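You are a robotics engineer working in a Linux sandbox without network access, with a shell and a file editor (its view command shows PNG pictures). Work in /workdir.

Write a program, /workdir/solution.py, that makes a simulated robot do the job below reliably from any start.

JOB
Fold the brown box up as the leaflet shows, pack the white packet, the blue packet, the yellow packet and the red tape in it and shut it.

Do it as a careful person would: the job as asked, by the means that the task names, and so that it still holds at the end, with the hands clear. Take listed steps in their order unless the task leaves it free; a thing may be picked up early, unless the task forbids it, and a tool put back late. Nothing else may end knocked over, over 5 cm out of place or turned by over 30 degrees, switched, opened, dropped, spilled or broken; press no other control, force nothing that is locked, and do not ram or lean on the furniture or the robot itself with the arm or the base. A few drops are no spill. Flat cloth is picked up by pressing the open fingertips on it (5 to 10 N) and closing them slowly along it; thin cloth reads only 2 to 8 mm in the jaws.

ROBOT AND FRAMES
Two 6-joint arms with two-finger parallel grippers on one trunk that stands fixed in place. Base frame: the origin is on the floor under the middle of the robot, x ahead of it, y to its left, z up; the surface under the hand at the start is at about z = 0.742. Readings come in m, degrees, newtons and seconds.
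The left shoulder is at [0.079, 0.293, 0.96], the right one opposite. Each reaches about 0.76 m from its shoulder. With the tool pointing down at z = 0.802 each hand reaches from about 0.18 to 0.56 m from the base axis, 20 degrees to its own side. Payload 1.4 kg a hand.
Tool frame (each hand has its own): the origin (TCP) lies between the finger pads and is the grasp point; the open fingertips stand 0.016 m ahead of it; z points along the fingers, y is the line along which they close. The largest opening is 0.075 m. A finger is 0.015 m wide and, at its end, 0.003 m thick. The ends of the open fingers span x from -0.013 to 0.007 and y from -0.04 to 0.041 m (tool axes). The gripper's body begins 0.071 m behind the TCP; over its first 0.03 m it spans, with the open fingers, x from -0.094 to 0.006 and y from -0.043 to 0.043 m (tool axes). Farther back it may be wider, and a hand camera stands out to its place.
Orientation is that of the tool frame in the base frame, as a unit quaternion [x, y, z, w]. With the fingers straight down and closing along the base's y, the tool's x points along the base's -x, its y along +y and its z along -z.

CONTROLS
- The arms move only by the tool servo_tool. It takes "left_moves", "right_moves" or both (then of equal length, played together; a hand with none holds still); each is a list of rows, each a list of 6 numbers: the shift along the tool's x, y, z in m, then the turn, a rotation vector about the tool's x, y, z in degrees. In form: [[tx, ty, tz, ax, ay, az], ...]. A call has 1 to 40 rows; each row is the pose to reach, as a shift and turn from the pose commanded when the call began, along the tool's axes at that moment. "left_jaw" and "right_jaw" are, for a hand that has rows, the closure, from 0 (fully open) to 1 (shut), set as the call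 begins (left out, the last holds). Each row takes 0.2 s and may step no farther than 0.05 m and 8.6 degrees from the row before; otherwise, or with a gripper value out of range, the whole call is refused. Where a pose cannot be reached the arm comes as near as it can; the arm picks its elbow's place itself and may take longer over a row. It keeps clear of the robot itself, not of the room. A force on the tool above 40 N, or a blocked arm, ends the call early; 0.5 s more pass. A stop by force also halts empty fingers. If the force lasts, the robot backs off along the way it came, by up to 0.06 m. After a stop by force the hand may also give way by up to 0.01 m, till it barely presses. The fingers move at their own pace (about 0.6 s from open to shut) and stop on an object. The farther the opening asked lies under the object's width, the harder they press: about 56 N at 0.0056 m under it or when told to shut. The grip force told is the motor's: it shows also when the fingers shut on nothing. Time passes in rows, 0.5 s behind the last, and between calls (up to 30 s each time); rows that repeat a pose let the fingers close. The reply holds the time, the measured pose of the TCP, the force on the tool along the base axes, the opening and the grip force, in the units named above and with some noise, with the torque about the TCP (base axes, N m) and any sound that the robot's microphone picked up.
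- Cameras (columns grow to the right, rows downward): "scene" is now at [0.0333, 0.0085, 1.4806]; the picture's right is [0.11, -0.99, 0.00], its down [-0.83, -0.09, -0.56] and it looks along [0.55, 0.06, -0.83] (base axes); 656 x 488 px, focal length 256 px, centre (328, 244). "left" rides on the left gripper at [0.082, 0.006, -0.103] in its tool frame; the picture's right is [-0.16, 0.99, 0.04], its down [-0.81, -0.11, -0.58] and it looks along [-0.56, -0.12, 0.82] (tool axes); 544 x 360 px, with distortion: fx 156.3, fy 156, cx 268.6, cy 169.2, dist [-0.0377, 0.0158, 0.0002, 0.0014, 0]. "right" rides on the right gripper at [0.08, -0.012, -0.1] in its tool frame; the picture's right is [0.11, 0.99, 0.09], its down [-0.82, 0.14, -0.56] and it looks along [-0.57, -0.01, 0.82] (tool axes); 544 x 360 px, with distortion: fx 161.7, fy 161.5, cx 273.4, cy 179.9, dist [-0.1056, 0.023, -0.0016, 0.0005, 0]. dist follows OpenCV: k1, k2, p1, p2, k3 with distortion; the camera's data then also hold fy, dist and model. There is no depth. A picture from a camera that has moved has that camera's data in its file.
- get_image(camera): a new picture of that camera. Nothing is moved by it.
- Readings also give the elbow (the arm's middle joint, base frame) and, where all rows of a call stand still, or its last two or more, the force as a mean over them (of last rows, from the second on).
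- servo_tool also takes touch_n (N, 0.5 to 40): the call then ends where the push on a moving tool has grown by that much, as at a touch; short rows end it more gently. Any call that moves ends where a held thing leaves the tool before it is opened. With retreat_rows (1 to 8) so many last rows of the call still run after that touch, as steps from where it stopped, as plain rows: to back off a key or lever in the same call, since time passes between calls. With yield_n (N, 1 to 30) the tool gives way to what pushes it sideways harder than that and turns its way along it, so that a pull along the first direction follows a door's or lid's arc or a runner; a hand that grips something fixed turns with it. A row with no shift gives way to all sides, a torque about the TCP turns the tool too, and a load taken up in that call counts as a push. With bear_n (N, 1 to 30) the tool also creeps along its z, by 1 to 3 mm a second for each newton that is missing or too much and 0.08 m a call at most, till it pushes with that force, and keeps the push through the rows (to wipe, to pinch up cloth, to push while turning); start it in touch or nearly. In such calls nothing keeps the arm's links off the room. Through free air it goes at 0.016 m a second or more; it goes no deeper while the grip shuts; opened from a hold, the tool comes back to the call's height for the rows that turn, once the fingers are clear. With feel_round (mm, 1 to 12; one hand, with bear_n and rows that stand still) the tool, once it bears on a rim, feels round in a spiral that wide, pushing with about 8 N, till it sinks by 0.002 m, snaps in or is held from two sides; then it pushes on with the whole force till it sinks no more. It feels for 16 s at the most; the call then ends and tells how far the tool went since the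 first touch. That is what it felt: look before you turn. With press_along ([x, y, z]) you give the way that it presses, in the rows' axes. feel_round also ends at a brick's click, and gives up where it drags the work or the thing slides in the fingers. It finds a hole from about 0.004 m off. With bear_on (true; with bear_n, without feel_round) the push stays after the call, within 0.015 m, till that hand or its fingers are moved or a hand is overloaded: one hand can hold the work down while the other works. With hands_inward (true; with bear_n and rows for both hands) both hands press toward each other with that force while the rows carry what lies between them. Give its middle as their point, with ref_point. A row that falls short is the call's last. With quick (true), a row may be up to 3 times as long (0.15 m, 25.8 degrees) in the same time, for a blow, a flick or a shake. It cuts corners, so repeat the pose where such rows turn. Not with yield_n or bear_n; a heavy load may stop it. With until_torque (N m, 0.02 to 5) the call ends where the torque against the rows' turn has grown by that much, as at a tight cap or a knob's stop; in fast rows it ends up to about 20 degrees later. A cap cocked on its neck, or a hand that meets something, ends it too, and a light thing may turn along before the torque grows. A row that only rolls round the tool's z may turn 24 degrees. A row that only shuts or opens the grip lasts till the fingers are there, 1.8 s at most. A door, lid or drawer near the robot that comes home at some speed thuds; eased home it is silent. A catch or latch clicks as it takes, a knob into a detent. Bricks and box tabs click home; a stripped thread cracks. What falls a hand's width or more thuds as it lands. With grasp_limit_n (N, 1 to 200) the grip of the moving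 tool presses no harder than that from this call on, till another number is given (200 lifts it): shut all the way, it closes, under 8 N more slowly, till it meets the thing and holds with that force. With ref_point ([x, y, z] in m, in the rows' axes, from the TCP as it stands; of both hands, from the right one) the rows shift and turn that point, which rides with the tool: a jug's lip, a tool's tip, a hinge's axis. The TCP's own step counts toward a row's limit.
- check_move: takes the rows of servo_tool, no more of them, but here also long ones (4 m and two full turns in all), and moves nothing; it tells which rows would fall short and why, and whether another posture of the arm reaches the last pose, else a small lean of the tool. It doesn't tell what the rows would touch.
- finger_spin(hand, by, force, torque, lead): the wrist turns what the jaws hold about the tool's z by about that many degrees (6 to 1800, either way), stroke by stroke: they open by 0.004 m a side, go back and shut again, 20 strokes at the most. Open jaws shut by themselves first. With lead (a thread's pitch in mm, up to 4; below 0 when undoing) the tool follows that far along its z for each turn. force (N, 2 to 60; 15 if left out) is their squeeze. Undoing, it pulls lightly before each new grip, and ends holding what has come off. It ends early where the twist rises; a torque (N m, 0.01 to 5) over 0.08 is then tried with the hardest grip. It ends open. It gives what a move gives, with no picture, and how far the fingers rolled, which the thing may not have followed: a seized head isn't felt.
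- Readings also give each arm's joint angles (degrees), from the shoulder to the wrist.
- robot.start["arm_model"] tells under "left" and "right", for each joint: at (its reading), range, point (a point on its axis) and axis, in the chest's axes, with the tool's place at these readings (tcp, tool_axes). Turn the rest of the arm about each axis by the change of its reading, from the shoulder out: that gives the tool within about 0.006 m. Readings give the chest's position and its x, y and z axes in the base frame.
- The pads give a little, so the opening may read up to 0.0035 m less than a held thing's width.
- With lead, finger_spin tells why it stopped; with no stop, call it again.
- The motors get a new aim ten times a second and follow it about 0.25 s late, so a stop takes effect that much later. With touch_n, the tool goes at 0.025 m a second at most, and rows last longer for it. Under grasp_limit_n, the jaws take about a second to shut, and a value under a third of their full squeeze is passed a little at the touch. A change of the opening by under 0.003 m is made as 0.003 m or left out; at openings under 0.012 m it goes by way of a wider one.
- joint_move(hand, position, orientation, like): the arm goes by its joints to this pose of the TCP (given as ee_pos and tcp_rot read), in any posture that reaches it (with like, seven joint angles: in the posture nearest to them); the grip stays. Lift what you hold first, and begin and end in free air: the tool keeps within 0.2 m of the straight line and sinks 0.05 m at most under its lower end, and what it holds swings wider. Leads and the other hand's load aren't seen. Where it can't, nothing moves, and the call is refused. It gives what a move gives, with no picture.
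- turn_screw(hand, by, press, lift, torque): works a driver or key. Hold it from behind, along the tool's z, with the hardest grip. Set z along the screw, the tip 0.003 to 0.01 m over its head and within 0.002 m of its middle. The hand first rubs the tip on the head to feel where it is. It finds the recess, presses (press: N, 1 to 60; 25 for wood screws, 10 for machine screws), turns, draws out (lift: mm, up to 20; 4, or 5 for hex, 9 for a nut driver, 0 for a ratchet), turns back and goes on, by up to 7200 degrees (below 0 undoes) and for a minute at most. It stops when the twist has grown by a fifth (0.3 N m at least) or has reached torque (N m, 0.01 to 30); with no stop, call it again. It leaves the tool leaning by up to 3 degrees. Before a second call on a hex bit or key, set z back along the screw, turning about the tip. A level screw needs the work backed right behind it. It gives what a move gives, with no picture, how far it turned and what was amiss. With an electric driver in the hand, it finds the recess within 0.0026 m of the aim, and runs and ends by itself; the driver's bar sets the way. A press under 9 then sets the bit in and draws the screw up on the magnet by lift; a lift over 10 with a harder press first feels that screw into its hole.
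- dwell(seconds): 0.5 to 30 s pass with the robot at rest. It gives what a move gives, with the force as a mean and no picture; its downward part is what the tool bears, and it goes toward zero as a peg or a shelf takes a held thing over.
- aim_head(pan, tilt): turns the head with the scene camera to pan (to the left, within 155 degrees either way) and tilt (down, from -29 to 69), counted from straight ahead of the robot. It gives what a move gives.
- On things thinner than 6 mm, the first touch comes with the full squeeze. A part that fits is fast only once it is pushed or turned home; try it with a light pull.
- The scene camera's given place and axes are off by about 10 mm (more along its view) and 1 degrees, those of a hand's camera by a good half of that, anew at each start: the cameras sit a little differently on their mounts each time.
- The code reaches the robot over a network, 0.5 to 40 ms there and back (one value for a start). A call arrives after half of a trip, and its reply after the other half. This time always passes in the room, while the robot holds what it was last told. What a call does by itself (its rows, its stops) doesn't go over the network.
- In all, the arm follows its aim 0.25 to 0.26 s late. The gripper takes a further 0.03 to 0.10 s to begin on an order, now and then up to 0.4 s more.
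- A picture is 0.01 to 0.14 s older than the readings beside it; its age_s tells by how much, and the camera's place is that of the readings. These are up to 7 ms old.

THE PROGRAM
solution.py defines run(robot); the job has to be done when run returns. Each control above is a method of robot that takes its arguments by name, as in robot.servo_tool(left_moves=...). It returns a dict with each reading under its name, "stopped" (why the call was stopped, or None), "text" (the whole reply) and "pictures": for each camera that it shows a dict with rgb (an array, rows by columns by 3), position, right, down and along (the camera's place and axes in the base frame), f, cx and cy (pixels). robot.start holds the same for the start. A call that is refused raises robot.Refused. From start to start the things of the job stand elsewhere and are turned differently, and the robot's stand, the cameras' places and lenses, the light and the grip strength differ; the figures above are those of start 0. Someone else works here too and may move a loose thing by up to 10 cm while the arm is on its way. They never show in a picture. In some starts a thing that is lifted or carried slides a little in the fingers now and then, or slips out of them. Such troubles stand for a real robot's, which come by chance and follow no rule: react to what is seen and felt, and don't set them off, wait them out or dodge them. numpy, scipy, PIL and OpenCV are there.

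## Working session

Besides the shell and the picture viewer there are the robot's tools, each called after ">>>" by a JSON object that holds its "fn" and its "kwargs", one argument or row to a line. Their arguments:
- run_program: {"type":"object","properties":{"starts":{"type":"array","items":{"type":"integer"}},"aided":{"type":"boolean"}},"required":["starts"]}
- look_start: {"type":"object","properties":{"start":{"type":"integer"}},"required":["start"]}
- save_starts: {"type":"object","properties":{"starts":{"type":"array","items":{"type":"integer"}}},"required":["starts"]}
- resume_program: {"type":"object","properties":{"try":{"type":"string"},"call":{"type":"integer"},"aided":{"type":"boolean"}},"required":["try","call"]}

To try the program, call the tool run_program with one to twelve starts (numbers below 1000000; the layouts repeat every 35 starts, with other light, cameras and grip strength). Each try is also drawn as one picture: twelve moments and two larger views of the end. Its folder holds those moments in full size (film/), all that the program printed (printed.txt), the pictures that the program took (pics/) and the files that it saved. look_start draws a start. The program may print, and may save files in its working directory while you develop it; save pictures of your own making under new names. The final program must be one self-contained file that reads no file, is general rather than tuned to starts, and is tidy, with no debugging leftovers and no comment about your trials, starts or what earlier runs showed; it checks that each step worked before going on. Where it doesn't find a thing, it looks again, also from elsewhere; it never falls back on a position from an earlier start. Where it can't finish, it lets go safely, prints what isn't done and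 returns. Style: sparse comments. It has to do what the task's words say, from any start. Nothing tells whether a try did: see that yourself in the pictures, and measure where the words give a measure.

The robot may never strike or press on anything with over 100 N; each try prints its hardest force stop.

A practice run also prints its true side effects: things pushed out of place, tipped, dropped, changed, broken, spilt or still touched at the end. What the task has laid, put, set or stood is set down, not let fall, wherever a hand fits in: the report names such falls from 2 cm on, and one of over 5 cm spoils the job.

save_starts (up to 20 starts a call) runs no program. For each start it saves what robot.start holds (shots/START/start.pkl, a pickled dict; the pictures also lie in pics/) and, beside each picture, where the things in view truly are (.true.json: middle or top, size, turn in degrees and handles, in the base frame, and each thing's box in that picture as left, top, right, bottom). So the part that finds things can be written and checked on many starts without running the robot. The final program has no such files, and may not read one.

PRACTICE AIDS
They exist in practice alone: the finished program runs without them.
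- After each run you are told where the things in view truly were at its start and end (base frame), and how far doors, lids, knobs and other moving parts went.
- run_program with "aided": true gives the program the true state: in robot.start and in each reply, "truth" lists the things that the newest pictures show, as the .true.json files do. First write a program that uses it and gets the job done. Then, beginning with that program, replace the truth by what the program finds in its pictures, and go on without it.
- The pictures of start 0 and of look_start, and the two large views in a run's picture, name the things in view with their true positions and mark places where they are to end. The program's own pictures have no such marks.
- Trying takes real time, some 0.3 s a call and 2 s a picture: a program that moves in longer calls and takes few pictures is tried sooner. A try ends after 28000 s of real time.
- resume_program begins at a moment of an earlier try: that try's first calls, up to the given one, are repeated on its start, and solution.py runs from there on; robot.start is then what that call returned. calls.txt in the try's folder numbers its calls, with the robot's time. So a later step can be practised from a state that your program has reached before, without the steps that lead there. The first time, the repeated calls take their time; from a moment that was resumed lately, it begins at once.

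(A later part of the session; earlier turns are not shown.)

```bash
cd /workdir/dev && cat plan.py
```

```text
from rig import *

# ---------------------------------------------------------------- planning


class Stance:
    """A hand's pose and opening, the force and torque that it pushes with, and the box as it then is."""

    def __init__(self, pose, opening=0.0, push=(), box=None):
        self.pose, self.opening, self.push, self.box = pose, opening, np.r_[push, np.zeros(6)][:6], box

    def but(self, **changes):
        return Stance(**{**vars(self), **changes})

    def shifted(self, shift):
        return self.but(pose=frame(shift) @ self.pose, push=())

    def backed(self, distance):
        return self.shifted(-distance * self.pose[:3, 2])


class Straddle(SimpleNamespace):
    """A way to hold the jaws across a crease. Places are (out, up) in mm from the crease."""

    def at(self, inner, tilt, opening, press=0.0, share=0.0, moment=0.0, drag=0.0):
        """The inner fingertip at a place; the press acts that share of the way to the outer one."""
        axes = turn(tilt * EX)
        across = axes[:, 1] * opening * MM
        middle = np.r_[self.along, inner] * MM + across / 2 + axes[:, 2] * 7.5 * MM * abs(sind(self.lean))
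        pose = self.hinge @ frame(middle, axes @ turn(self.lean * EY) @ turn(self.flip * UP) @ DOWN)
        torque = np.cross(self.hinge[:3, :3] @ across * (share - 0.5), -press * UP) + moment * self.hinge[:3, 0]
        return Stance(pose, opening * MM, np.r_[-press * UP - drag * self.hinge[:3, 1], torque])

    def around(self, box, name, radius, opening=0.0):
        """The fingers to both sides of a panel, that far from its crease."""
        way = Straddle(**{**vars(self), "hinge": box.frames[name] @ PANELS[name].hinge})
        return way.at((radius, opening / 2), -90, opening).but(box=box)


class Poke(SimpleNamespace):
    """A way to hold the fingers, with fixed axes, against the card."""

    EDGES = np.vstack([np.linspace(FINGER[k], FINGER[k + 4], 25) * [1, sign, 1] for k in (1, 3) for sign in (1, -1)])

    def at(self, place, press=0.0, opening=0.0):
        """The fingertips' lowest corner at the height of a place."""
        rise = np.abs(self.axes[2, :2]) @ [0.0075, 0.003 + opening / 2]
        return Stance(frame(place + rise * UP, self.axes), opening, -press * UP)

    def against(self, box, name, point, force=0.0, palm=False, opening=0.0):
        """At a point (mm, in the hinge's frame) of a panel's outer face."""
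        panel, face = PANELS[name], box.frames[name]
        axes = face[:3, :3].T @ self.axes
        tip = apply(panel.hinge, np.r_[point, 0] * MM) - np.sign(self.axes[2, 1]) * axes[:, 1] * opening / 2
        hand = np.vstack([self.EDGES, *[KNUCKLE, KNUCKLE * [1, -1, 1]] * palm])
        edges = (tip + np.vstack([hand + np.sign(hand) * EY * opening / 2, *[PALM] * palm]) @ axes.T) / MM
        sunk = np.max(edges[panel.outside(edges) < 0, 2]) + CARD / 2
        return Stance(frame(apply(face, tip - sunk * MM * UP), self.axes), opening, force * face[:3, 2], box)


def first(ways, what):
    for way in ways:
        return way
    raise NoWay(f"no hand gets at {what}")


class Planner(Rig):
    demand, whim = 0.0, 0.0
    random = np.random.default_rng(0)

    def other(self, arm):
        return self.left if arm is self.right else self.right

    def straddles(self, name, places, leans=(0,), tilts=(0,), arms=None):
        hinge = self.box.crease(name)[0]
        return [Straddle(arm=arm, hinge=hinge, along=along, flip=flip, lean=lean, tilt=tilt,
                         cost=abs(lean) / 60 + abs(along - places[0]) / 400 + (tilts[0] - tilt) / 25)
                for arm, along, flip, lean, tilt in product(arms or self.arms, places, (0, 180), leans, tilts)]

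    def pokes(self, place, leans=(15, 0, 30, 42), rolls=(0, -45, 45, -90, 90), banks=(0,), arms=None):
        """Ways that lean out from the shoulder."""
        ways = []
        for arm, lean, roll, bank in product(arms or self.arms, leans, rolls, banks):
            heading = np.degrees(np.arctan2(*(place - arm.points[0])[1::-1]))
            axes = turn(heading * UP) @ turn(-lean * EY) @ turn(bank * EX) @ turn(roll * UP) @ DOWN
            ways.append(Poke(arm=arm, axes=axes, place=place, cost=(abs(lean - leans[0]) + abs(bank)) / 60 + abs(roll) / 400))
            ways[-1].dbg = lean, roll, bank  #D
        return ways

    def squared(self, arm, tilts, leans=(0, 15, -15, 30, -30, 40), spins=(0, 180), **more):
        """Ways that are square to the box: tilted toward its front and leaning toward its right."""
        return [Poke(arm=arm, axes=self.box.pose[:3, :3] @ turn(tilt * EX) @ turn(lean * EY) @ turn(spin * UP) @ DOWN,
                     dbg=(tilt, lean, spin),  #D
                     cost=abs(lean) / 60 + abs(tilt - tilts[0]) / 40, **more) for tilt, lean, spin in product(tilts, leans, spins)]

    def clutter(self, but=()):
        return np.vstack([self.beyond] + [thing.cloud for name, thing in self.things.items() if name not in but])

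    def on_table(self, points):
        """How far inside the table's edges points lie."""
        local = apply(invert(self.table), points)[..., :2]
        return np.min(np.minimum(local - TABLE[0] * MM, TABLE[2] * MM - local))

    def room(self, arm, angles, opening, cloud, touched, others):
        """How free a posture is: under 0 it is barred, from 1 on it is roomy."""
        shape = Shape(arm, angles, opening, arm.base(angles))
        lowest = min(shape.corners[8:, 2].min(), (shape.balls[:, 2] - shape.RADII).min())
        rooms = (shape.from_trunk() - 0.02, shape.distance(self.leaflet) - 0.01, lowest - self.table[2, 3] - 0.006,
                 min(map(shape.from_arm, others)) - 0.025, 2 * (shape.distance(cloud) - 0.003),
                 2 * (shape.distance(touched, fingers=False) - 0.003))
        self.why = "plate leaflet table arm things touched".split()[np.argmin(rooms)]  #D
        return min(rooms) / 0.015

    def ease(self, arm, path, touched, others):
        """The least room along a path of stances."""
        least, postures = 1.0, []
        for stance in path:
            angles, margin = arm.solve(stance.pose)
            self.why = "reach"  #D
            if margin > 0 and np.any(stance.push):
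                asked, force = sum(arm.motors(stance.pose, stance.push)), stance.push[:3]
                margin = min(margin, arm.margin(asked))
                least = min(least, Shape(arm, asked, stance.opening).from_trunk() / 0.015 - 1)
                if least < self.demand: self.why = "virtual"  #D
                if force[2] < -6:
                    least = min(least, self.on_table(stance.pose[:3, 3] + np.cross(force, stance.push[3:]) / (force @ force)) / 0.015 - 0.7)
                    if least < self.demand and self.why == "reach": self.why = "edge"  #D
            least = min(least, (margin - 1) / 8)
            if least < self.demand or postures and abs(angles[5] - postures[-1][5]) > 120:
                return -1
            postures.append(angles)
        for angles, stance in zip(postures, path):
            box = stance.box or self.box
            cloud = np.vstack([self.clutter(touched), box.cloud(set(PANELS) - set(touched))])
            least = min(least, self.room(arm, angles, stance.opening, cloud, box.cloud(set(PANELS) & set(touched)), others))
            if least < self.demand:
                self.why += str(path.index(stance))  #D
                break
        return least

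    def ranked(self, ways, path, touched=(), beside=None):
        """The ways that are free along their paths, best first. The other arm is parked or at the stances beside."""
        others = {self.other(arm): [self.shape(arm, stance.pose, stance.opening) for stance in beside or [Stance(self.parked(arm))]]
                  for arm in self.arms}
        queue = sorted((way.cost - 1 + self.whim * self.random.random(), k, False) for k, way in enumerate(ways))
        while queue:
            cost, k, tried = heapq.heappop(queue)
            way = ways[k]
            if tried:
                yield way
                continue
            way.path = path(way)
            ease = self.ease(way.arm, way.path, touched, others[way.arm])
            way.ease = ease; WHYS[self.why] = WHYS.get(self.why, 0) + 1  #D
            if ease >= self.demand:
                heapq.heappush(queue, (cost + 1 - ease, k, True))

    def pins(self, way, spots, force, beside=None):
        """Ways for the other hand to hold the box down at one of the spots (mm on the flat blank)."""
        def path(pin):
            stance = pin.at(pin.place, force)
            return [stance.backed(0.08), stance.backed(0.04), stance]

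        ways = [pin for spot in spots for pin in self.pokes(apply(self.box.pose, np.r_[spot, CARD / 2] * MM),
                                                            banks=(0, -20, 20, -35, 35), arms=[self.other(way.arm)])]
        touched = {name for name, panel in PANELS.items() if panel.outside(np.array(spots)).min() < 0}
        return self.ranked(ways, path, touched, beside or way.path[::len(way.path) // 6 + 1] + way.path[-1:])

    def pinned(self, ways, spots, force):
        return ((way, pin) for way in islice(ways, 3) for pin in self.pins(way, spots, force))

    def travel(self, arm, stance):
        """Takes a hand through free air to a stance."""
        start, end = arm.solve(arm.goal)[0], arm.solve(stance.pose)[0]
        other = self.shape(self.other(arm), self.other(arm).goal, self.other(arm).opening)
        cloud, opening, table = np.vstack([self.clutter(), self.box.cloud()]), max(arm.opening, stance.opening or 0), self.table[2, 3]

        def room(angles):
            tips = apply(arm.base(angles) @ arm.forward(angles), [[0, -opening / 2, 0], [0, opening / 2, 0]])
            return min(self.room(arm, angles, opening, cloud, cloud[:0], [other]), (tips[:, 2].min() - table) / 0.015)

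        def raised(pose, height):
            place = np.r_[pose[:2, 3], max(pose[2, 3], table + height)]
            return np.clip(arm.solve(frame(place, pose[:3, :3]))[0], *(arm.range + [10, -10]).T)

        def drawn_in(angles, posture):
            return np.r_[angles[0], posture, angles[5]]

        routes = [[]] + [[raised(arm.goal, h), raised(stance.pose, h)] for h in (0.1, 0.15, 0.22)]
        routes += [[route[0], drawn_in(start, posture), drawn_in(end, posture), route[1]]
                   for posture in ([15, 95, 65, 90], [-10, 105, 50, 90], [-20, 85, 50, 90]) for route in routes[1:3]]
        ends, best = (room(start), room(end)), (-np.inf, None)
        for route in routes:
            stops = [start, *route, end]
            path = np.vstack([np.linspace(a, b, int(np.max(np.abs(b - a) / [2, 2, 2, 5, 5, 8])) + 2) for a, b in zip(stops, stops[1:])])
            away = [np.max(np.abs(path - angles) / [4, 4, 4, 10, 10, 20], 1) for angles in (start, end)]
            wanted = np.minimum(1.5, np.minimum(ends[0] + away[0] / 2, ends[1] + away[1] / 2) - 0.3)
            lack = min(room(angles) - want for angles, want in zip(path, wanted))
            best = max(best, (lack, route), key=lambda found: found[0])
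            if lack >= 0:
                break
        if best[0] < 0: log('  travel lacks %.1f' % best[0], len(best[1]), arm.name)  #D
        if best[0] < -1.6:
            raise Failed(f"the {arm.name} arm has no free way")
        self.swing(arm, stance.pose, best[1], stance.opening)
        if np.abs(arm.inverse(arm.read)[0] - arm.motors(stance.pose)[0]).max() > 0.8:
            self.jump(arm, stance.pose)

    def park(self, *arms):
        for arm in arms:
            if gap(arm.goal, self.parked(arm))[0] > 0.02:
                self.travel(arm, Stance(self.parked(arm), None))

    def go(self, arm, *stances, **options):
        """Goes through stances. A stop because something has left the jaws slackens both arms; they take up their stances again."""
        jaws, other = options.pop("jaws", {arm: stances[-1].opening}), self.other(arm)
        paths, kept = {arm: [(stance.pose, stance.push) for stance in stances]}, [(other.goal, other.push)]
        for _ in range(4):
            stopped = self.move(paths, jaws=jaws, **options)["stopped"]
            if "held thing" not in (stopped or ""):
                break
            paths = {arm: paths[arm][-1:], other: kept}
        if stopped:
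            raise Setback(f"the {arm.name} hand was stopped")

    def land(self, arm, above, stance):
        """Comes down to a stance and lets its push build up."""
        self.travel(arm, above)
        self.go(arm, stance.shifted(0.005 * unit((above.pose - stance.pose)[:3, 3])))
        self.settle(arm, arm.goal)
        light = unit(stance.push) * min(np.linalg.norm(stance.push), 4.5)
        self.go(arm, *(stance.but(push=light * k / 3) for k in range(4)), stance, speed=0.013, wait=1)

    def leave(self, arm, above):
        self.go(arm, above.but(pose=blend(arm.goal, above.pose, 0.02)), above)

    def insist(self, arm, stance, most, **options):
        """Goes to a stance against a load, pushing with as much as it takes up to a limit. Tells how far off it stays."""
        for _ in range(5):
            push = arm.push + 0.8 * arm.lack()
            self.go(arm, stance.but(push=push * most / max(np.linalg.norm(push), most)), **options); self.say('insist', arm)
            if gap(arm.pose, arm.goal)[0] < 0.005:
                break
        return gap(arm.pose, arm.goal)[0]

    def withdraw(self):
        """Lets go and takes the hands off the work."""
        stances = {arm: Stance(arm.pose, min(arm.opening + 0.02 * (arm.opening > 0.001), 0.075))
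                   for arm in self.arms if gap(arm.goal, self.parked(arm))[0] > 0.02}
        if stances:
            rise = np.clip(self.table[2, 3] + 0.1 - min(arm.pose[2, 3] for arm in stances), 0.01, 0.1)
            for back, up in ((0, 0), (0.003, 0), (rise / 2, rise / 2)):
                self.move({arm: here.backed(back).shifted(up * UP).pose for arm, here in stances.items()},
                          jaws={arm: here.opening for arm, here in stances.items()}, wait=2, grasp_limit_n=200)
```

```bash
cd /workdir/dev && cat fold.py
```

```text
from watch import *

# ---------------------------------------------------------------- folding

SIDES = ("left side", "right side")
FRONT = family("front wall") | {"left front ear", "right front ear"}
STANDING = {"front wall": 90, "wall top": 90, "inner wall": 90}
CREASED = {"front wall": 10, "wall top": 56, "inner wall": 11}
NUDGED = {"left front ear": 125, "right front ear": 125}
SPRING = 0.6  # the share of its bend that a crease keeps


class Folder(Watcher):
    """Each move is a generator: it plans up to its yield, raising NoWay if it can't, and acts after it."""

    def stroke(self, name, held):
        """Bends a panel on, to the held angle at most: one fingertip pins the card behind the crease, the other takes the panel along."""
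        _, length, angle = self.box.crease(name)
        pin = (-min(length + 7, 67 - length * cosd(angle)), CARD / 2)
        held = min(held, 50 - 2.5 * pin[0], 115)
        depth = CARD / 2 - np.dot([sind(held), -cosd(held)], pin)
        low, share, press = (-2.5 - min(self.whim, 0.5) * 3, 0.08, 31) if angle < 9 else (0, 0, 26 if angle < 50 else 20)
        touched, nudged = (STANDING, NUDGED) if name in STANDING else ({name, PANELS[name].parent}, {})

        def end(way):
            if held < 90 + way.tilt:
                return way.tilt, length * cosd(held - way.tilt) - pin[0] * cosd(way.tilt)
            width = max(depth / sind(180 - held + way.tilt), -pin[0] - 24)
            return np.degrees(np.arcsin(depth / width)) + held - 180, width

        def path(way):
            start = way.at(pin, low, 75, press, share)
            bends = ((length * cosd(angle) - pin[0] - 2, angle + 1.2 * way.tilt), (end(way)[1], held))[:1 + (angle > 20)]
            return [start.backed(0.025 + length * sind(angle) * MM), start, way.at(pin, 0, 75).backed(0.075)] + \
                [way.at(pin, way.tilt, width, press).but(box=self.box.bent({name: self.box.angles[name] + bend - angle, **nudged}))
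                 for width, bend in bends]

        places = (0, -15, 15, -30, 30) if "wing" in name else (0, -22, 22, -36, 36, -50, 50)
        ways = self.straddles(name, places, (0, -12, 12, -22, 22, -30, 30), (30, 26, 22))
        way = first(self.ranked(ways, path, {"floor", *touched}), "the " + name)
        yield way

        def tilt_to(tilts, closer, **options):
            width = arm.opening / MM
            self.go(arm, *(way.at(pin, tilt, max(width - closer / 2, narrowest), press, -0.01, 0.003 * tilt) for tilt in tilts),
                    jaws={arm: max(width - closer, narrowest) * MM}, **options); self.say('tilt', way)
            return narrowest + 1.5 < arm.opening / MM < width - 1.5

        arm, (last, narrowest) = way.arm, end(way)
        self.park(self.other(arm))
        self.land(arm, *way.path[:2]); self.say('press', way)
        width = length * cosd(angle) - pin[0]
        jaws = {arm: (width - 11) * MM}
        self.go(arm, way.at(pin, low, width, press, share, drag=-low), jaws=jaws, grasp_limit_n=16 if low else 11, wait=6); self.say('squeeze', way)
        if low:  # A flat panel is lifted by friction alone, and its edge creeps off the pad unless that is done quickly.
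            self.go(arm, *(way.at(pin, tilt, min(width, arm.opening / MM), min(press, 39 - tilt / 2), drag=-low * (tilt < 20)) for tilt in [low] * 5 + [*np.linspace(3.5, way.tilt, 6)]),
                    jaws=jaws, grasp_limit_n=22); self.say('break', way)
            press = 24
        else:
            tilt_to(np.linspace(3, way.tilt, 8), 14, grasp_limit_n=11)
        for _ in range(6 * (angle > 20)):
            if not tilt_to([way.tilt] * 2, 11):
                break
        width = arm.opening / MM
        tilt = last if width < narrowest + 3 else way.tilt
        self.go(arm, way.at(pin, tilt, width, press, 0.3 * (tilt < way.tilt), 0.1), jaws=None, wait=32); self.say('held', way)
        for share, force in ((0.15, 12), (0.5, 6), (0.75, 0)):
            self.go(arm, way.at(np.add(pin, (0, 3 * (not force))), tilt * (1 - share), width + share * (75 - width), force), grasp_limit_n=200)
        self.go(arm, way.path[2])
        self.watch(arm, {name: self.box.angles[name] + min(20, SPRING * held - angle)})

    def lay_over(self, name, held):
        """Pinches a raised panel's edge and presses it over."""
        def pinch(way, bend, opening=0, load=1):
            tilt = np.clip(bend - 90, 0, way.tilt)
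            tip = np.array([[cosd(bend), cosd(tilt)], [sind(bend), sind(tilt)]]) @ [length - 9, -opening / 2]
            press = load * np.interp(bend, (70, 90, 130, 150), (0, 9, 14, 22))
            return way.at(tip, tilt, opening, press).but(box=self.box.bent({name: bend}))

        def path(way):
            start, end = pinch(way, angle, 32, 0), pinch(way, 95, 26, 0)
            return [start.backed(0.04), start, pinch(way, angle, 0, 0), pinch(way, 120), pinch(way, held), end, end.backed(0.04)]

        _, length, angle = self.box.crease(name)
        ways = self.straddles(name, (0, -25, 25, -50, 50)[:3 if "wing" in name else 5], (0, -12, 12, -22, 22, -30, 30), (28, 22, 16))
        way = first(self.ranked(ways, path, family(name)), "the " + name)
        yield way

        arm = way.arm
        self.park(self.other(arm))
        self.travel(arm, way.path[0])
        self.go(arm, way.path[1])
        self.settle(arm, arm.goal)
        self.go(arm, way.path[2], grasp_limit_n=25, wait=6); self.say('pinch', way)
        for bends in np.split(np.linspace(angle, held, 21), 3):  #D
            self.go(arm, *(pinch(way, bend) for bend in bends), jaws=None); self.say('over', way)  #D
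        self.robot.dwell(seconds=7); self.say('held', way)
        self.go(arm, *(pinch(way, 95 + (held - 95) * load, 0, load) for load in np.linspace(0.9, 0, 10)), jaws=None); self.say('back', way)
        self.go(arm, way.path[-2], grasp_limit_n=200, wait=3)
        self.go(arm, way.path[-1])
        self.watch(arm, {name: SPRING * held})

    def fold_ear(self, name, held):
        """Pushes an ear round its crease while the other hand holds the box down."""
        hinge, _, angle = self.box.crease(name)
        point = (-3 * np.sign(hinge[2, 0]), 46)

        def push(way, bend, force=0.0):
            return way.against(self.box.bent({name: bend}), name, point, force)

        def path(way):
            stances = [push(way, bend) for bend in np.linspace(angle - 15, held, 6)]
            return [stances[0].shifted(0.045 * UP).but(box=None), *stances, push(way, 0.45 * held).shifted(0.045 * UP)]

        ways = self.pokes(hinge[:3, 3])
        for way in ways:
            way.cost += max(0, 1 + 2 * way.axes[:, 0] @ hinge[:3, 1]) + ((way.arm is self.left) != ("front" in name))
        spots = list(product((0, -35, 35), (255, 200, 125) if "front" in name else (-122, -175, -60)))
        way, pin = first(self.pinned(self.ranked(ways, path, {name}), spots, 12), "the " + name)
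        yield way, pin

        arm = way.arm
        self.park(arm)
        self.land(pin.arm, pin.path[0], pin.path[-1])
        self.travel(arm, way.path[0])
        self.go(arm, way.path[1]); self.say('start', arm)
        self.go(arm, *[push(way, bend, bend / 120) for bend in np.linspace(angle - 15, held, 24)[1:]])
        self.robot.dwell(seconds=7); self.say('held', arm)
        self.go(arm, *[push(way, bend) for bend in np.linspace(held, 0.45 * held, 10)[1:]], way.path[-1])
        self.leave(pin.arm, pin.path[0])
        self.park(pin.arm)
        self.watch(arm, {name: SPRING * held})

    def behind(self, way, wall, mark, opening, force=0.0):
        """The outer pad against the front wall or the panels on it, its tip level with a mark that far (mm) from the floor."""
        bends = np.cumsum([wall, self.box.angles["wall top"], self.box.angles["inner wall"]])
        ends = np.cumsum([0] + [PANELS[name].length for name in STANDING])
        chain = np.vstack([[0, 0], np.cumsum(np.diff(ends)[:, None] * np.c_[cosd(bends), sind(bends)], 0)])
        profile = np.vstack([[np.interp(mark, ends, line) for line in chain.T], chain[ends > mark]])
        across, back = turn(way.tilt * UP)[:2, :2].T
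        tip = across * (np.max(profile @ across) + CARD / 2) + back * (profile[0] @ back)
        tip += back * max(0, 3 - tip[1]) / back[1]
        push = way.hinge[:3, :3] @ turn(135 * EX) @ unit(np.r_[0, profile[np.argmax(profile @ across)]]) * force
        return way.at(tip - across * opening, way.tilt, opening).but(push=push, box=self.box.bent({"front wall": wall}))

    def raise_front(self):
        """Lifts the inner wall's edge, so that the front wall's crease gives, while the other hand holds the floor down."""
        def path(way):
            start = self.behind(way, wall, 92, 30).shifted(0.008 * way.hinge[:3, 1])
            end = self.behind(way, 42, 92, 50).shifted(0.012 * way.hinge[:3, 1])
            return [start.backed(0.04), start, *(self.behind(way, bend, 92, 50, 4) for bend in np.linspace(wall, 76, 8)), end, end.backed(0.04)]

        wall = self.box.angles["front wall"]
        ways = self.straddles("front wall", (0, -25, 25, -50), (0, -12, 12, -24), (-36, -42))
        way, pin = first(self.pinned(self.ranked(ways, path, STANDING), list(product((0, 35), (10, -20, 35))), 18), "the inner wall")
        yield way, pin

        arm = way.arm
        self.park(pin.arm)
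        self.travel(arm, way.path[0])
        self.land(pin.arm, pin.path[0], pin.path[-1])
        self.go(arm, way.path[1])
        self.settle(arm, arm.goal); self.say('under', way)
        self.go(arm, way.path[2].but(push=-3 * way.hinge[:3, 1]), speed=0.02, wait=1); self.say('under', way)
        self.go(arm, *way.path[2:-2], speed=0.04)
        self.robot.dwell(seconds=7); self.say('held', way)
        self.go(arm, *way.path[-2:])
        self.leave(pin.arm, pin.path[0])
        self.park(pin.arm)
        self.watch(arm, {"front wall": 42})

    def crease_top(self):
        """Clamps the wall's top flat with the inner wall and tilts both, so that the first of its two creases gives first."""
        def clamp(way, bend, load=0.0):
            wall, bend = np.interp(bend, (-50, 0, 42), (86, 36, 2)), max(bend, 0)
            box = self.box.bent({"front wall": wall, "wall top": 0.85 * bend, "inner wall": 0.15 * bend, **NUDGED})
            tip = turn(wall * UP)[:2, :2] @ [np.interp(bend, (40, 100), (46, 49)), CARD / 2]
            press = np.interp(bend, (50, 80), (25, 20)) * load
            return way.at(tip, wall + bend - 90, np.interp(bend, (0, 40, 100), (3, 6, 3)), press, 0.2, 0.4 * load).but(box=box)

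        def loose(way, box, angle, height):
            crease = apply(invert(way.hinge) @ box.frames["wall top"], PANELS["wall top"].hinge[:3, 3])[1:] / MM
            return way.at(crease + turn(angle * UP)[:2, :2] @ [height, 18], angle - 90, 30).but(box=box)

        def path(way):
            start, end = loose(way, self.box, slope, -5), loose(way, self.box.bent(CREASED), 77, 8)
            return [start.backed(0.08), start, *(clamp(way, bend, bend > 0) for bend in (36 - slope, 0, 42, 80, 88 + way.tilt)), end, end.backed(0.07)]

        slope = self.box.angles["front wall"] + self.box.crease("inner wall")[2] / 2
        ways = self.straddles("front wall", (0, -12, 12, -26, 26, -42, 42), (0, -10, 10, -20, 20, -28, 28), (14,))
        way = first(self.ranked(ways, path, STANDING), "the inner wall")
        yield way

        arm = way.arm
        self.park(self.other(arm))
        self.travel(arm, way.path[0])
        self.go(arm, way.path[1])
        self.settle(arm, arm.goal); self.say('around', way)
        self.go(arm, way.path[2], jaws={arm: 0}, grasp_limit_n=200, wait=3); self.say('clamp', way)
        self.go(arm, *(clamp(way, bend, np.clip(bend / 14, 0, 1)) for bend in np.linspace(36 - slope, 42, 16)), jaws=None, wait=6); self.say('flat', way)
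        if (arm.pose - arm.goal)[2, 3] > 0.01:
            raise Setback("the front wall doesn't go down")
        self.go(arm, *(clamp(way, bend, 1) for bend in np.linspace(34, 88 + way.tilt, 18)), jaws=None); self.say('bend', way)
        self.robot.dwell(seconds=8); self.say('held', way)
        self.go(arm, *(clamp(way, 70 + (18 + way.tilt) * load, load) for load in np.linspace(0.85, 0.2, 6)), jaws=None); self.say('back', way)
        self.go(arm, clamp(way, 75).but(opening=0.02), wait=3)
        self.go(arm, *way.path[-2:])
        self.watch(arm, CREASED)

    def roll_front(self):
        """One finger stands the front wall up and backs it, the other turns the inner wall down till its tabs are in the slots."""
        def roll(way, bend):
            top = min(0.85 * bend, 90)
            box = self.box.bent({"front wall": 90, "wall top": top, "inner wall": bend - top})
            tip = apply(invert(way.hinge) @ box.frames["inner wall"] @ PANELS["inner wall"].hinge, [0, 0.037, -CARD / 2 * MM])[1:] / MM
            tilt = -np.degrees(np.arctan2(max(tip[1] - 40, 0), CARD / 2 - tip[0]))
            return way.at(tip, tilt, (CARD / 2 - tip[0]) / cosd(tilt)).but(box=box)

        def path(way):
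            start = self.behind(way, wall, 40, 75).shifted(0.008 * way.hinge[:3, 1])
            stances = [self.behind(way, bend, 40, 75) for bend in np.linspace(wall, 88, 7)]
            stances += [self.behind(way, 88, 40, opening) for opening in (70, 65, 60)]
            stances += [roll(way, bend) for bend in (52, 66, 80, 94, *np.linspace(106, 180, 9))]
            loose = stances[-1].but(opening=0.03)
            return [start.shifted(0.06 * way.hinge[:3, 1] + 0.06 * UP), start, *stances, loose, loose.backed(0.06)]

        wall = self.box.angles["front wall"]
        ways = self.straddles("front wall", (0, -25, 25, -45), (0, -12, 12, -24), (-46,), [self.left])
        way, pin = first(self.pinned(self.ranked(ways, path, FRONT), list(product((0, 35), (0, 20))), 24), "the front wall")
        yield way, pin

        arm = way.arm
        self.park(pin.arm)
        self.travel(arm, way.path[0])
        self.land(pin.arm, pin.path[0], pin.path[-1])
        self.go(arm, way.path[1])
        for stance in way.path[2:-2]:
            miss = self.insist(arm, stance, 22, speed=0.04, grasp_limit_n=200); self.say('roll', way)
            if max(miss, arm.opening - stance.opening) > 0.012:
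                raise Setback("the inner wall jams")
        self.go(arm, way.path[-3].but(push=arm.push), jaws={arm: 0.004}, wait=10); self.say('squeezed', way)
        self.go(arm, way.path[-2].but(opening=arm.opening + 0.02), wait=3); self.say('open', way)
        self.go(arm, way.path[-1], jaws=None)
        self.leave(pin.arm, pin.path[0])
        self.park(arm)
        self.watch(pin.arm, STANDING)

    def lock_front(self, along):
        """Presses the tabs home, with the fingertips' edge across the wall's top."""
        def path(way):
            stance = Stance(frame(apply(self.box.pose, np.array([along, -92, 55]) * MM), way.axes), 0, -28 * UP)
            return [stance.shifted(0.035 * UP), stance]

        ways = [way for arm in self.arms for way in self.squared(arm, (-5, -15, -25), spins=(90, -90))]
        way = first(self.ranked(ways, path, FRONT), "the front wall's top")
        yield way

        self.park(self.other(way.arm))
        self.land(way.arm, *way.path); self.say('ridge', way.arm)
        self.go(way.arm, way.path[1].but(push=-31 * UP), wait=20); self.say('ridge', way.arm)
        self.leave(way.arm, way.path[0])
        self.watch(way.arm, STANDING)

    def raise_back(self):
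        """Draws the back wall up by the taut lid, so that its crease gives first, and then pushes both over."""
        def bent(total):
            lid = max(total - 90, min(total / 4, 10))
            return self.box.bent({"back wall": total - lid, "lid": lid})

        def pull(way):
            def grip(bend, force=0.0):
                box = self.box.bent({"back wall": bend, "lid": 0, "flap": self.box.angles["flap"] + 4})
                return way.around(box, "flap", 18).but(push=box.frames["lid"][:3, :3] @ [0, force, force / 4])

            start, end = way.around(self.box, "flap", 18, 24), grip(way.tilt)
            return [start.backed(0.04), start, way.around(self.box, "flap", 18),
                    *(grip(bend, 4) for bend in np.linspace(self.box.angles["back wall"], way.tilt, 7)[1:]),
                    end, end.but(opening=0.03), end.but(opening=0.03).backed(0.04)]

        def push(way, total):
            stance = way.against(bent(total), "lid", (way.along, np.interp(total, (10, 25, 50, 80), (175, 165, 160, 70))), palm=True)
            return stance.shifted(max(0, self.table[2, 3] + 0.004 + 0.0075 * abs(way.axes[2, 0]) - stance.pose[2, 3]) * UP)

        def shove(way):
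            start = push(way, 3).shifted(0.022 * self.box.pose[:3, 1])
            return [start.backed(0.06), start] + [push(way, total) for total in (3, 25, 50, 80, 105, 130)] + [push(way, 50).backed(0.05)]

        pulls = self.straddles("flap", (0, 30, -30), (0, -15, 15, -30, 30), (60, 50, 42), [self.right])
        puller = first(self.ranked(pulls, pull, family("lid")), "the flap")
        shoves = [way for along in (0, 40) for way in self.squared(self.right, (-40, -34), along=along)]
        pusher = first(self.ranked(shoves, shove, family("back wall")), "the lid")
        pin = first(self.pins(puller, list(product((0, 35), (-45, -25, -60))), 16, puller.path[3:-3:2] + pusher.path[-3:-1]), "the box's floor")
        yield puller, pusher, pin

        arm = self.right
        self.park(pin.arm)
        self.travel(arm, puller.path[0])
        self.land(pin.arm, pin.path[0], pin.path[-1])
        self.go(arm, puller.path[1])
        self.go(arm, puller.path[2], wait=3); self.say('pinch', arm)
        self.go(arm, *puller.path[3:-3], speed=0.05)
        self.robot.dwell(seconds=7); self.say('drawn', arm)
        for stance in puller.path[-3:]:
            self.go(arm, stance, wait=1)
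        self.box = bent(25)
        self.travel(arm, pusher.path[0])
        self.go(arm, *pusher.path[1:3], speed=0.04); self.say('under', arm)
        self.go(arm, *[push(pusher, total) for total in range(5, 131, 5)])
        self.robot.dwell(seconds=7); self.say('held', arm)
        self.go(arm, *[push(pusher, total) for total in range(125, 45, -5)], pusher.path[-1])
        self.box = self.box.bent({"back wall": 43, "lid": 16})
        self.leave(pin.arm, pin.path[0])
        self.park(arm)
        self.watch(pin.arm, {"back wall": 43, "lid": 16})

    def shut(self):
        """One hand pushes the lid over; the other is first a stop before the box, then tucks the flap in."""
        def bent(total, flap=55):
            wall = np.interp(total, (0, 64, 125), (0, 45, 90))
            return self.box.bent({"back wall": wall, "lid": total - wall, "flap": flap})

        def push(way, total, force=0.0):
            reach = np.interp(total, (50, 80, 150), (160, 66, 60)) if total < 150 else 52 / sind(total - 90)
            return way.against(bent(total), "lid", (way.along, reach), force, True, 0.066)

        def tuck(way, total, flap):
            box, upward = bent(total, flap), way.axes[:, 1] * np.sign(way.axes[2, 1])
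            return Stance(frame(apply(box.frames["flap"], [way.along * MM, 0.361, -0.0015]) + upward * 0.0375, way.axes), 0.075, box=box)

        def pushes(way):
            return [push(way, start).backed(0.05), *(push(way, total, 2) for total in (start, 80, 110, 140, 167)),
                    push(way, 180, 12), push(way, 180).backed(0.05)]

        def stops(way):
            stance = way.at(apply(self.box.pose, [way.along * MM, -0.102, -0.002]), 8)
            return [stance.backed(0.07).but(box=bent(140)), stance.but(box=bent(140))]

        def tucks(way):
            return [tuck(way, 152, 50).backed(0.02), tuck(way, 154, 55), tuck(way, 159, 92), tuck(way, 167.5, 101)]

        start = min(self.box.angles["back wall"] + self.box.angles["lid"] - 14, 100)
        touched = set(SIZES) | family("back wall")
        lid, stop, flap = first(((lid, stop, flap) for along in (0, 25)
                                 for lid in self.ranked(self.squared(self.right, (-36,), (0, 8, -8), along=along), pushes, touched)
                                 for flap in islice(self.ranked(self.squared(self.left, (25, 32, 40), (0, 10, -10), along=along), tucks, touched | FRONT, lid.path[4:6]), 1)
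                                 for stop in self.ranked(self.squared(self.left, (35, 42, 28), along=along), stops, touched | FRONT | {"floor"}, lid.path[4:5])),
                                "the lid")
        yield lid, stop, flap

        def both(upper, lower):
            force = self.left.push + 0.8 * self.left.lack()
            force[2] = np.clip(force[2], -2, 1)
            self.move({self.right: [(upper.pose, upper.push - force * [1, 1, 0, 0, 0, 0])], self.left: [(lower.pose, force)]}, speed=0.03, wait=1); self.say('both', self.left)

        self.park(self.right)
        self.land(self.left, *stop.path)
        self.travel(self.right, lid.path[0])
        self.go(self.right, *[push(lid, total, np.interp(total, (78, 135), (0, 2))) for total in np.linspace(start, 140, 20)], speed=0.06); self.say('round', self.right)
        self.leave(self.left, stop.path[0])
        self.watch(self.left, {"back wall": 90, "lid": 50})
        self.go(self.right, *[push(lid, total, 2) for total in (145, 150, 156)], speed=0.04); self.say('lid', self.right)
        self.box = bent(156)
        self.travel(self.left, tuck(flap, 152, 50).backed(0.02))
        self.go(self.left, tuck(flap, 154, 55))
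        for angle in (58, 64, 70, 76, 82, 88, 92, 92):
            both(push(lid, 154), tuck(flap, 159, angle))
        for total in (162, 165, 167.5):
            both(push(lid, total - 3), tuck(flap, total, 92))
        for angle in (95, 98, 101, 104, 107):
            both(push(lid, 165), tuck(flap, 167.5, angle))
        both(push(lid, 169, 5), tuck(flap, 168, angle))
        away = tuck(flap, 168, angle).shifted(0.005 * UP - 0.008 * self.box.pose[:3, 1])
        self.go(self.left, away, away.backed(0.05), speed=0.04); self.say('away', self.left)
        self.go(self.right, *[push(lid, total, 5) for total in (174, 177, 180)], push(lid, 180, 12), speed=0.03, wait=10); self.say('press', self.right)
        self.go(self.right, push(lid, 180), push(lid, 180).shifted(0.004 * (UP + self.box.pose[:3, 1])), push(lid, 180).backed(0.05), speed=0.02)
        self.box = bent(180, 90)
        self.park(self.right)
        self.watch(self.left, {"back wall": 90, "lid": 90, "flap": 90})
```

```bash
cd /workdir/dev && cat vis.py watch.py aided.py
```

```text
from carton import *

# ---------------------------------------------------------------- pictures


class View:
    """A picture with its camera."""

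    def __init__(self, picture):
        self.rgb = np.asarray(picture["rgb"], np.float32)
        self.focal = np.array([picture["f"], picture.get("fy", picture["f"])])
        self.centre = np.array([picture["cx"], picture["cy"]]) - 0.5
        self.dist = np.array(picture.get("dist", np.zeros(5)), float)
        u, _, v = np.linalg.svd(np.stack([picture["right"], picture["down"], picture["along"]], 1))
        self.given = self.pose = frame(picture["position"], u @ v)
        self.arm = self.angles = None
        self.hidden = np.zeros(self.rgb.shape[:2], np.uint8)

    def placed(self, head, play=0):
        """The camera's true pose."""
        arm = self.arm
        if arm is None:
            return self.given @ head
        return arm.base(self.angles) @ arm.forward(self.angles + arm.offsets + play) @ arm.bracket @ arm.mount

    def hide(self, body):
        """Masks a convex body, given in the camera's frame."""
        ahead = body[np.hypot(body[:, 0], body[:, 1]) < 3 * body[:, 2]]
        if len(ahead) > 2:
            hull = cv2.convexHull(self.pixels(ahead).astype(np.int32))
            cv2.fillConvexPoly(self.hidden, hull, 1)
            cv2.polylines(self.hidden, [hull], True, 1, 14 if self.arm else 5)

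    def pixels(self, local):
        depth = np.maximum(local[..., 2], 1e-3)
        if not self.dist.any():
            return np.float32(self.centre) + np.float32(self.focal) * local[..., :2] / depth[..., None]
        x, y = local[..., 0] / depth, local[..., 1] / depth
        k1, k2, p1, p2, k3 = self.dist
        r = np.minimum(x * x + y * y, 9)
        scale = 1 + r * (k1 + r * (k2 + r * k3))
        return self.centre + self.focal * np.stack([x * scale + 2 * p1 * x * y + p2 * (r + 2 * x * x),
                                                    y * scale + 2 * p2 * x * y + p1 * (r + 2 * y * y)], -1)

    def project(self, points):
        return self.pixels(apply(invert(self.pose), points))

    def shows(self, local, border=4):
        pixels = self.pixels(local)
        framed = np.all((pixels > border) & (pixels < np.array(self.rgb.shape[1::-1]) - border), -1)
        return framed & (local[..., 2] > 0.02) & (np.hypot(local[..., 0], local[..., 1]) < 2 * local[..., 2])


def sample(image, pixels):
    pixels = np.asarray(pixels, np.float32)
    if pixels.ndim == 2:
        return sample(image, pixels[None])[0]
    return cv2.remap(image, pixels[..., 0], pixels[..., 1], cv2.INTER_LINEAR, borderMode=cv2.BORDER_REPLICATE)


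OUTLINE = mirrored([
    [32, -205], [34, -208], [66, -208], [68, -205], [86.3, -205], [88.7, -154.5], [130, -154.5], [141, -133],
    [141, -93], [142.5, -93], [142.5, 93], [141, 93], [141, 131], [130, 151], [88, 152], [100, 157], [112, 168],
    [122, 182], [131, 200], [131, 307], [88, 323], [83.5, 330], [71, 373]])
LEAFLET = mirrored([[210, 0], [210, 307]])
STAND = frame(axes=turn(-90 * UP) @ turn(59.7 * EX))
TABLE = np.array([[0, -408], [545, -408], [545, 408], [0, 408]], float)


def seek(view, feature, outline, pose, spans, inset=np.eye(4)):
    """The pose within spans (mm, mm, degrees) at which a feature best falls off across an outline, and how well it does."""
    points, ways = rim(outline, 14)
    feature = np.where(view.hidden, np.nan, cv2.GaussianBlur(feature, (0, 0), 0.7)).astype(np.float32)

    def scan(pose, spans, step):
        margin = np.cross(UP, ways) * max(step, 4)
        pairs = apply(inset, np.vstack([points + margin, points - margin]) * MM)
        shifts = corners(*(np.arange(-span, span + 1, step) for span in spans[:2]), [0]) * MM
        seen, found = invert(view.pose) @ pose, []
        for yaw in np.arange(-spans[2], spans[2] + 0.01, step / 3):
            spin = about(pairs.mean(0), UP, yaw)
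            local = np.float32(shifts @ seen[:3, :3].T)[:, None] + np.float32(apply(seen @ spin, pairs))
            scores = np.nan_to_num(np.tanh(np.subtract(*np.hsplit(sample(feature, view.pixels(local)), 2)))).mean(1)
            found.append((pose @ frame(shifts[scores.argmax()]) @ spin, scores.max()))
        return sorted(found, key=lambda entry: -entry[1])

    closer = [scan(rough, (20, 20, 4), 4)[0] for rough, _ in scan(pose, spans, min(9, spans[0] / 10))[:10]]
    return scan(max(closer, key=lambda entry: entry[1])[0], (6, 6, 1.5), 1.5)[0]


def trace_blank(view, box, reaches):
    """Fits the flat blank's outline. Gives its pose in the camera's frame with the covariance, or None."""
    pose = invert(view.pose) @ box
    inner = apply(pose, [[x, y, 0] for x in np.linspace(-0.06, 0.06, 9) for y in np.linspace(-0.15, 0.3, 30)])
    if view.shows(inner).sum() < 20:
        return None
    colours = sample(view.rgb, view.pixels(inner[view.shows(inner)]))
    card = np.median(colours[colours.sum(1) >= 0.6 * np.percentile(colours.sum(1), 85)], 0)
    warmth = (view.rgb[..., 0] - view.rgb[..., 2]) / max(card[0] - card[2], 20)
    points, ways = rim(OUTLINE)
    points = (points + 1.5 * UP) * MM
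    for reach in reaches:
        local = apply(pose, points)
        pixels = view.pixels(local)
        along = unit(view.pixels(apply(pose, points + ways * MM)) - pixels)
        normals = along[:, ::-1] * [-1, 1]
        steps = np.arange(-reach - 2, reach + 2.1, 0.5)
        lines = pixels[:, None] + steps[:, None] * normals[:, None]
        profile = sum(sample(warmth, lines + k * along[:, None]) for k in (-1, 0, 1)) / 3
        fall = -2 * ndimage.gaussian_filter1d(profile, 1.5, axis=1, order=1)
        peak, row = fall[:, 4:-4].argmax(1) + 4, np.arange(len(points))
        before, top, after = fall[row, peak - 1], fall[row, peak], fall[row, peak + 1]
        shift = steps[peak] + 0.25 * np.clip((before - after) / (before - 2 * top + after - 1e-9), -2, 2)
        found = pixels + shift[:, None] * normals
        good = view.shows(local) & (top > 0.1) & (top >= before) & (top >= after) & (sample(view.hidden, found) == 0)
        if good.sum() < 60:
            return None
        trace = points[good], found[good], normals[good]
        fit = least_squares(lambda x: np.r_[misfit(view, nudge(x) @ pose, trace), x[:3] * reach * 0.03],
                            np.zeros(6), loss="cauchy", f_scale=max(reach / 6, 0.4))
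        pose = nudge(fit.x) @ pose
    close = np.abs(misfit(view, pose, trace)) < 0.7
    if close.sum() < max(60, 0.6 * (view.shows(local) & (sample(view.hidden, pixels) == 0)).sum()):
        return None
    slopes = np.stack([misfit(view, nudge(0.1 * e) @ pose, trace) - misfit(view, pose, trace) for e in np.eye(6)], 1)
    return pose, np.linalg.inv(100 * slopes[close].T @ slopes[close])


def misfit(view, pose, trace):
    points, found, normals = trace
    return ((view.pixels(apply(pose, points)) - found) * normals).sum(1)


def six(pose):
    return np.r_[pose[:3, 3] / MM, turn_vector(pose[:3, :3])]


PLAY = np.array([0.12, 0.06, 0.06, 0.15, 0.15, 0.2])


def calibrate(arms, box, traced):
    """Fits the arms' errors, the cameras' mounts and the blank's pose to the traced views."""
    arm_spread = [0.6, 0.6, 0.5, 3, 2, 4, 3, 4, 9, 0.4, 0.3, 0.3, 20, 20, 10, 0.3, 0.6, 0.05]
    spread = np.array(2 * arm_spread + [8, 8, 18, 1, 1, 1] + [40, 40, 15, 5])

    weights = []
    for view, (_, doubt) in traced:
        still = view.placed(np.eye(4))
        moves = np.array([six(invert(view.placed(np.eye(4), play)) @ still) for play in np.diag(PLAY)])
        weights.append(np.linalg.cholesky(np.linalg.inv(doubt + moves.T @ moves)).T)

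    def misses(x):
        x = x * spread
        for arm, part in zip(arms, (x[:18], x[18:36])):
            foot = frame(arm.points[0] - 0.03 * UP)
            arm.offsets, arm.mount, arm.shift = part[:6], nudge(part[6:12]), part[12:15] * MM
            arm.foot = foot @ frame(axes=turn(part[15:] - 0.65 * EY)) @ invert(foot)
        head, place = nudge(x[36:42]), box @ nudge([*x[42:45], 0, 0, x[45]])
        return head, place, np.array([weight @ six(invert(view.placed(head)) @ place @ invert(seen))
                                      for weight, (view, (seen, _)) in zip(weights, traced)])

    def residuals(x):
        seen, homes = misses(x)[2].ravel(), [frame([0.35, arm.points[0][1], 0.85], DOWN) for arm in arms]
        return np.concatenate([seen, x] + [(arm.to_true(home) - home)[:3, 3] / 0.006 for arm, home in zip(arms, homes)])

    x = least_squares(residuals, np.zeros(len(spread)), loss="soft_l1", f_scale=3).x
    return *misses(x), x * spread
from plan import *

# ---------------------------------------------------------------- looking


class Watcher(Planner):
    def survey_poses(self, arm):
        """Poses that show the blank to the hand's camera with the joints set as differently as may be."""
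        random, found, box = np.random.default_rng(0), [], self.box.pose
        edge = apply(box, rim(OUTLINE, 15)[0] * MM)
        others = [self.shape(self.other(arm), self.parked(self.other(arm)), 0.075)]
        for tries in range(8000):
            place = apply(box, random.uniform([-0.1, -0.3, 0.09], [0.18, 0.3, 0.18]))
            heading = np.degrees(np.arctan2(*(place - arm.points[0])[1::-1]))
            pitch, lean, roll = random.uniform([-55, -40, -95], [15, 40, 95])
            pose = frame(place, turn(heading * UP) @ turn(pitch * EY) @ turn(lean * EX) @ turn(roll * UP) @ DOWN)
            seen = apply(invert(pose @ arm.bracket), edge)
            x, y = (seen[:, :2] / np.maximum(seen[:, 2:], 1e-3)).T
            if np.mean((np.abs(x) < 1.5) & (y > -0.95) & (y < np.where(np.abs(x) > 0.9, 0.8, 0))) < 0.62 - tries / 50000:
                continue
            angles, margin = arm.inverse(pose)
            if margin > 6 and self.room(arm, angles, 0.075, edge, edge, others) > 1.3:
                found.append((angles / [20, 25, 30, 25, 25, 60], pose))
            if len(found) == 80:
                break
        chosen = found[:1]
        while len(chosen) < min(7, len(found)):
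            chosen.append(max(found, key=lambda f: min(np.linalg.norm(f[0] - c[0]) for c in chosen)))
        return [pose for _, pose in sorted(chosen, key=lambda c: c[0][5])]

    def find_table(self, view):
        near = self.box.pose @ frame([-0.22, 0.08, -CARD / 2 * MM], turn(180 * UP))
        leaflet, score = seek(view, 5 * np.log(view.rgb.min(2) + 10), LEAFLET, near, (150, 280, 39), STAND)
        table, _ = seek(view, 3 * np.log(view.rgb.sum(2) + 30), TABLE, leaflet @ frame([-0.355, 0, 0]), (30, 30, 3))
        log('table %.2f %.2f' % (score, _), six(table), six(invert(table) @ leaflet))  #D
        self.furnish(table, leaflet)

    def furnish(self, table, leaflet):
        """Sets up what the arms keep clear of: the leaflet and whatever may stand beyond the table's ends."""
        self.table = table
        self.leaflet = apply(leaflet @ STAND, corners(np.linspace(-210, 210, 29), np.linspace(0, 307, 21), [0]) * MM)
        beyond = corners(range(-150, 500, 20), [sign * y for sign in (1, -1) for y in (435, 455, 480, 505, 540, 580)], [0])
        beyond[:, 2] = np.clip(np.abs(beyond[:, 1]) - 425, 15, 80)
        self.beyond = apply(table, beyond * MM)

    def survey(self):
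        """Finds the blank and uses it as a target to calibrate the arms and cameras."""
        for arm in self.arms:
            self.jump(arm, arm.forward(np.r_[arm.inverse(arm.read)[0][0], arm.inverse(self.parked(arm))[0][1:]]))
            self.jump(arm, self.parked(arm))
        self.robot.aim_head(pan=-15, tilt=60)
        self.things = {}
        views = [self.look()]
        warmth = 15 * (views[0].rgb[..., 0] - views[0].rgb[..., 2]) / (views[0].rgb.sum(2) + 30)
        box, score = seek(views[0], warmth, OUTLINE, frame([0.45, 0, 0.7435], turn(180 * UP)), (300, 480, 180))
        self.box = Carton(box)
        self.find_table(views[0])
        for arm in self.arms:
            for pose in self.survey_poses(arm):
                self.travel(arm, Stance(pose, 0.075))
                views.append(self.look(arm))
            self.park(arm)
        for reaches in ((30, 25, 16, 10, 6, 3, 2), (12, 6, 3, 2, 2)):
            traced = [(view, trace_blank(view, box, reaches if view.arm else (5, 3, 2))) for view in views]
            self.head, box, misses, x = calibrate(self.arms, box, [t for t in traced if t[1]])
            for view in views:
                view.pose = view.placed(self.head)
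        self.box = Carton(box)
        self.find_table(views[0])
        for arm in self.arms:
            arm.goal = arm.pose
        log('survey %.2f' % score, ''.join('01'[t[1] is not None] for t in traced), np.abs(misses).max(1), '\n', x[:18], '\n', x[18:36], '\n', x[36:42], box[:3, 3] * 1000, turn_vector(box[:3, :3]))  #D
        return views

    def peeks(self, place, distance):
        """Pictures of a place from one vantage after another."""
        ways = self.pokes(place, (15, 0, 30, 45, 60), (0, -60, 60))
        for way in self.ranked(ways, lambda way: [Stance(frame(place, way.axes), 0.075).backed(distance)]):
            self.park(self.other(way.arm))
            self.travel(way.arm, way.path[0])
            yield self.look(way.arm)
from dbg import *
class Aided(Dev):
    record=True; stop=None
    def begin(s):
        s.survey()
        t=s.robot.known['brown box']
        s.off=s.box.pose@invert(frame([*t['centre'][:2],s.box.pose[2,3]],turn(UP*t['yaw'])))
        s.things={n:true_thing(s,n) for n in SIZES}
    def shots(s,arm,kind,expected):
        if not s.record: return s.robot.dwell(seconds=0.5)
        views=[s.look(arm)]*(arm is not None)+[s.look()]
        if kind=='box' and s.robot.calls%2:
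            keep=s.box; s.box=true_box(s); views+=list(islice(s.peeks(s.box.pose[:3,3],.16),1)); s.box=keep
        os.makedirs('rec',exist_ok=True)
        pickle.dump(dict(kind=kind,views=[pack_view(v) for v in views],expected=expected,state=state_of(s),age=dict(s.robot.age)),open(f'rec/{s.robot.calls}.pkl','wb'))
    def watch(s,arm,angles):
        s.shots(arm,'box',angles)
        keep=s.box=s.box.bent(angles); s.box=true_box(s)
        s.things={n:true_thing(s,n,t.pose) for n,t in s.things.items()}
        tell(s,'watch')
        if gap(keep.pose,s.box.pose)[0]>.04: raise SystemError('box moved')
    def watch_thing(s,arm,name):
        s.shots(arm,'thing',name)
        s.things[name]=true_thing(s,name,s.things[name].pose); s.box=true_box(s)
        tell(s,'watch')
    def planned(s,move,args,ways):
        Dev.planned(s,move,args,ways)
        if move.__name__==s.stop: raise SystemError('stop')
def guarded(rig,f):
    import traceback
    try: f()
    except Exception as e: log('END',rig.robot.calls,repr(e),WHYS,[(f.name,f.lineno) for f in traceback.extract_tb(e.__traceback__)][-5:])
    else: log('DONE',rig.robot.calls,rig.robot.time)
    save(rig)
def resumed(robot,cls=Aided):
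    name=open('/workdir/dev/resume.txt').read().split()
    for n in name:
        rig=load(cls,robot,n); rig.stop=None; rig.quiet=(); rig.snaps=()
        if all(np.linalg.norm((a.read@invert(TIP))[:3,3]-robot.start[a.name+'_ee_pos'])<.0015 for a in rig.arms) and n.split('/')[0][3:]==os.path.basename(os.getcwd())[3:] or len(name)==1: return rig
```

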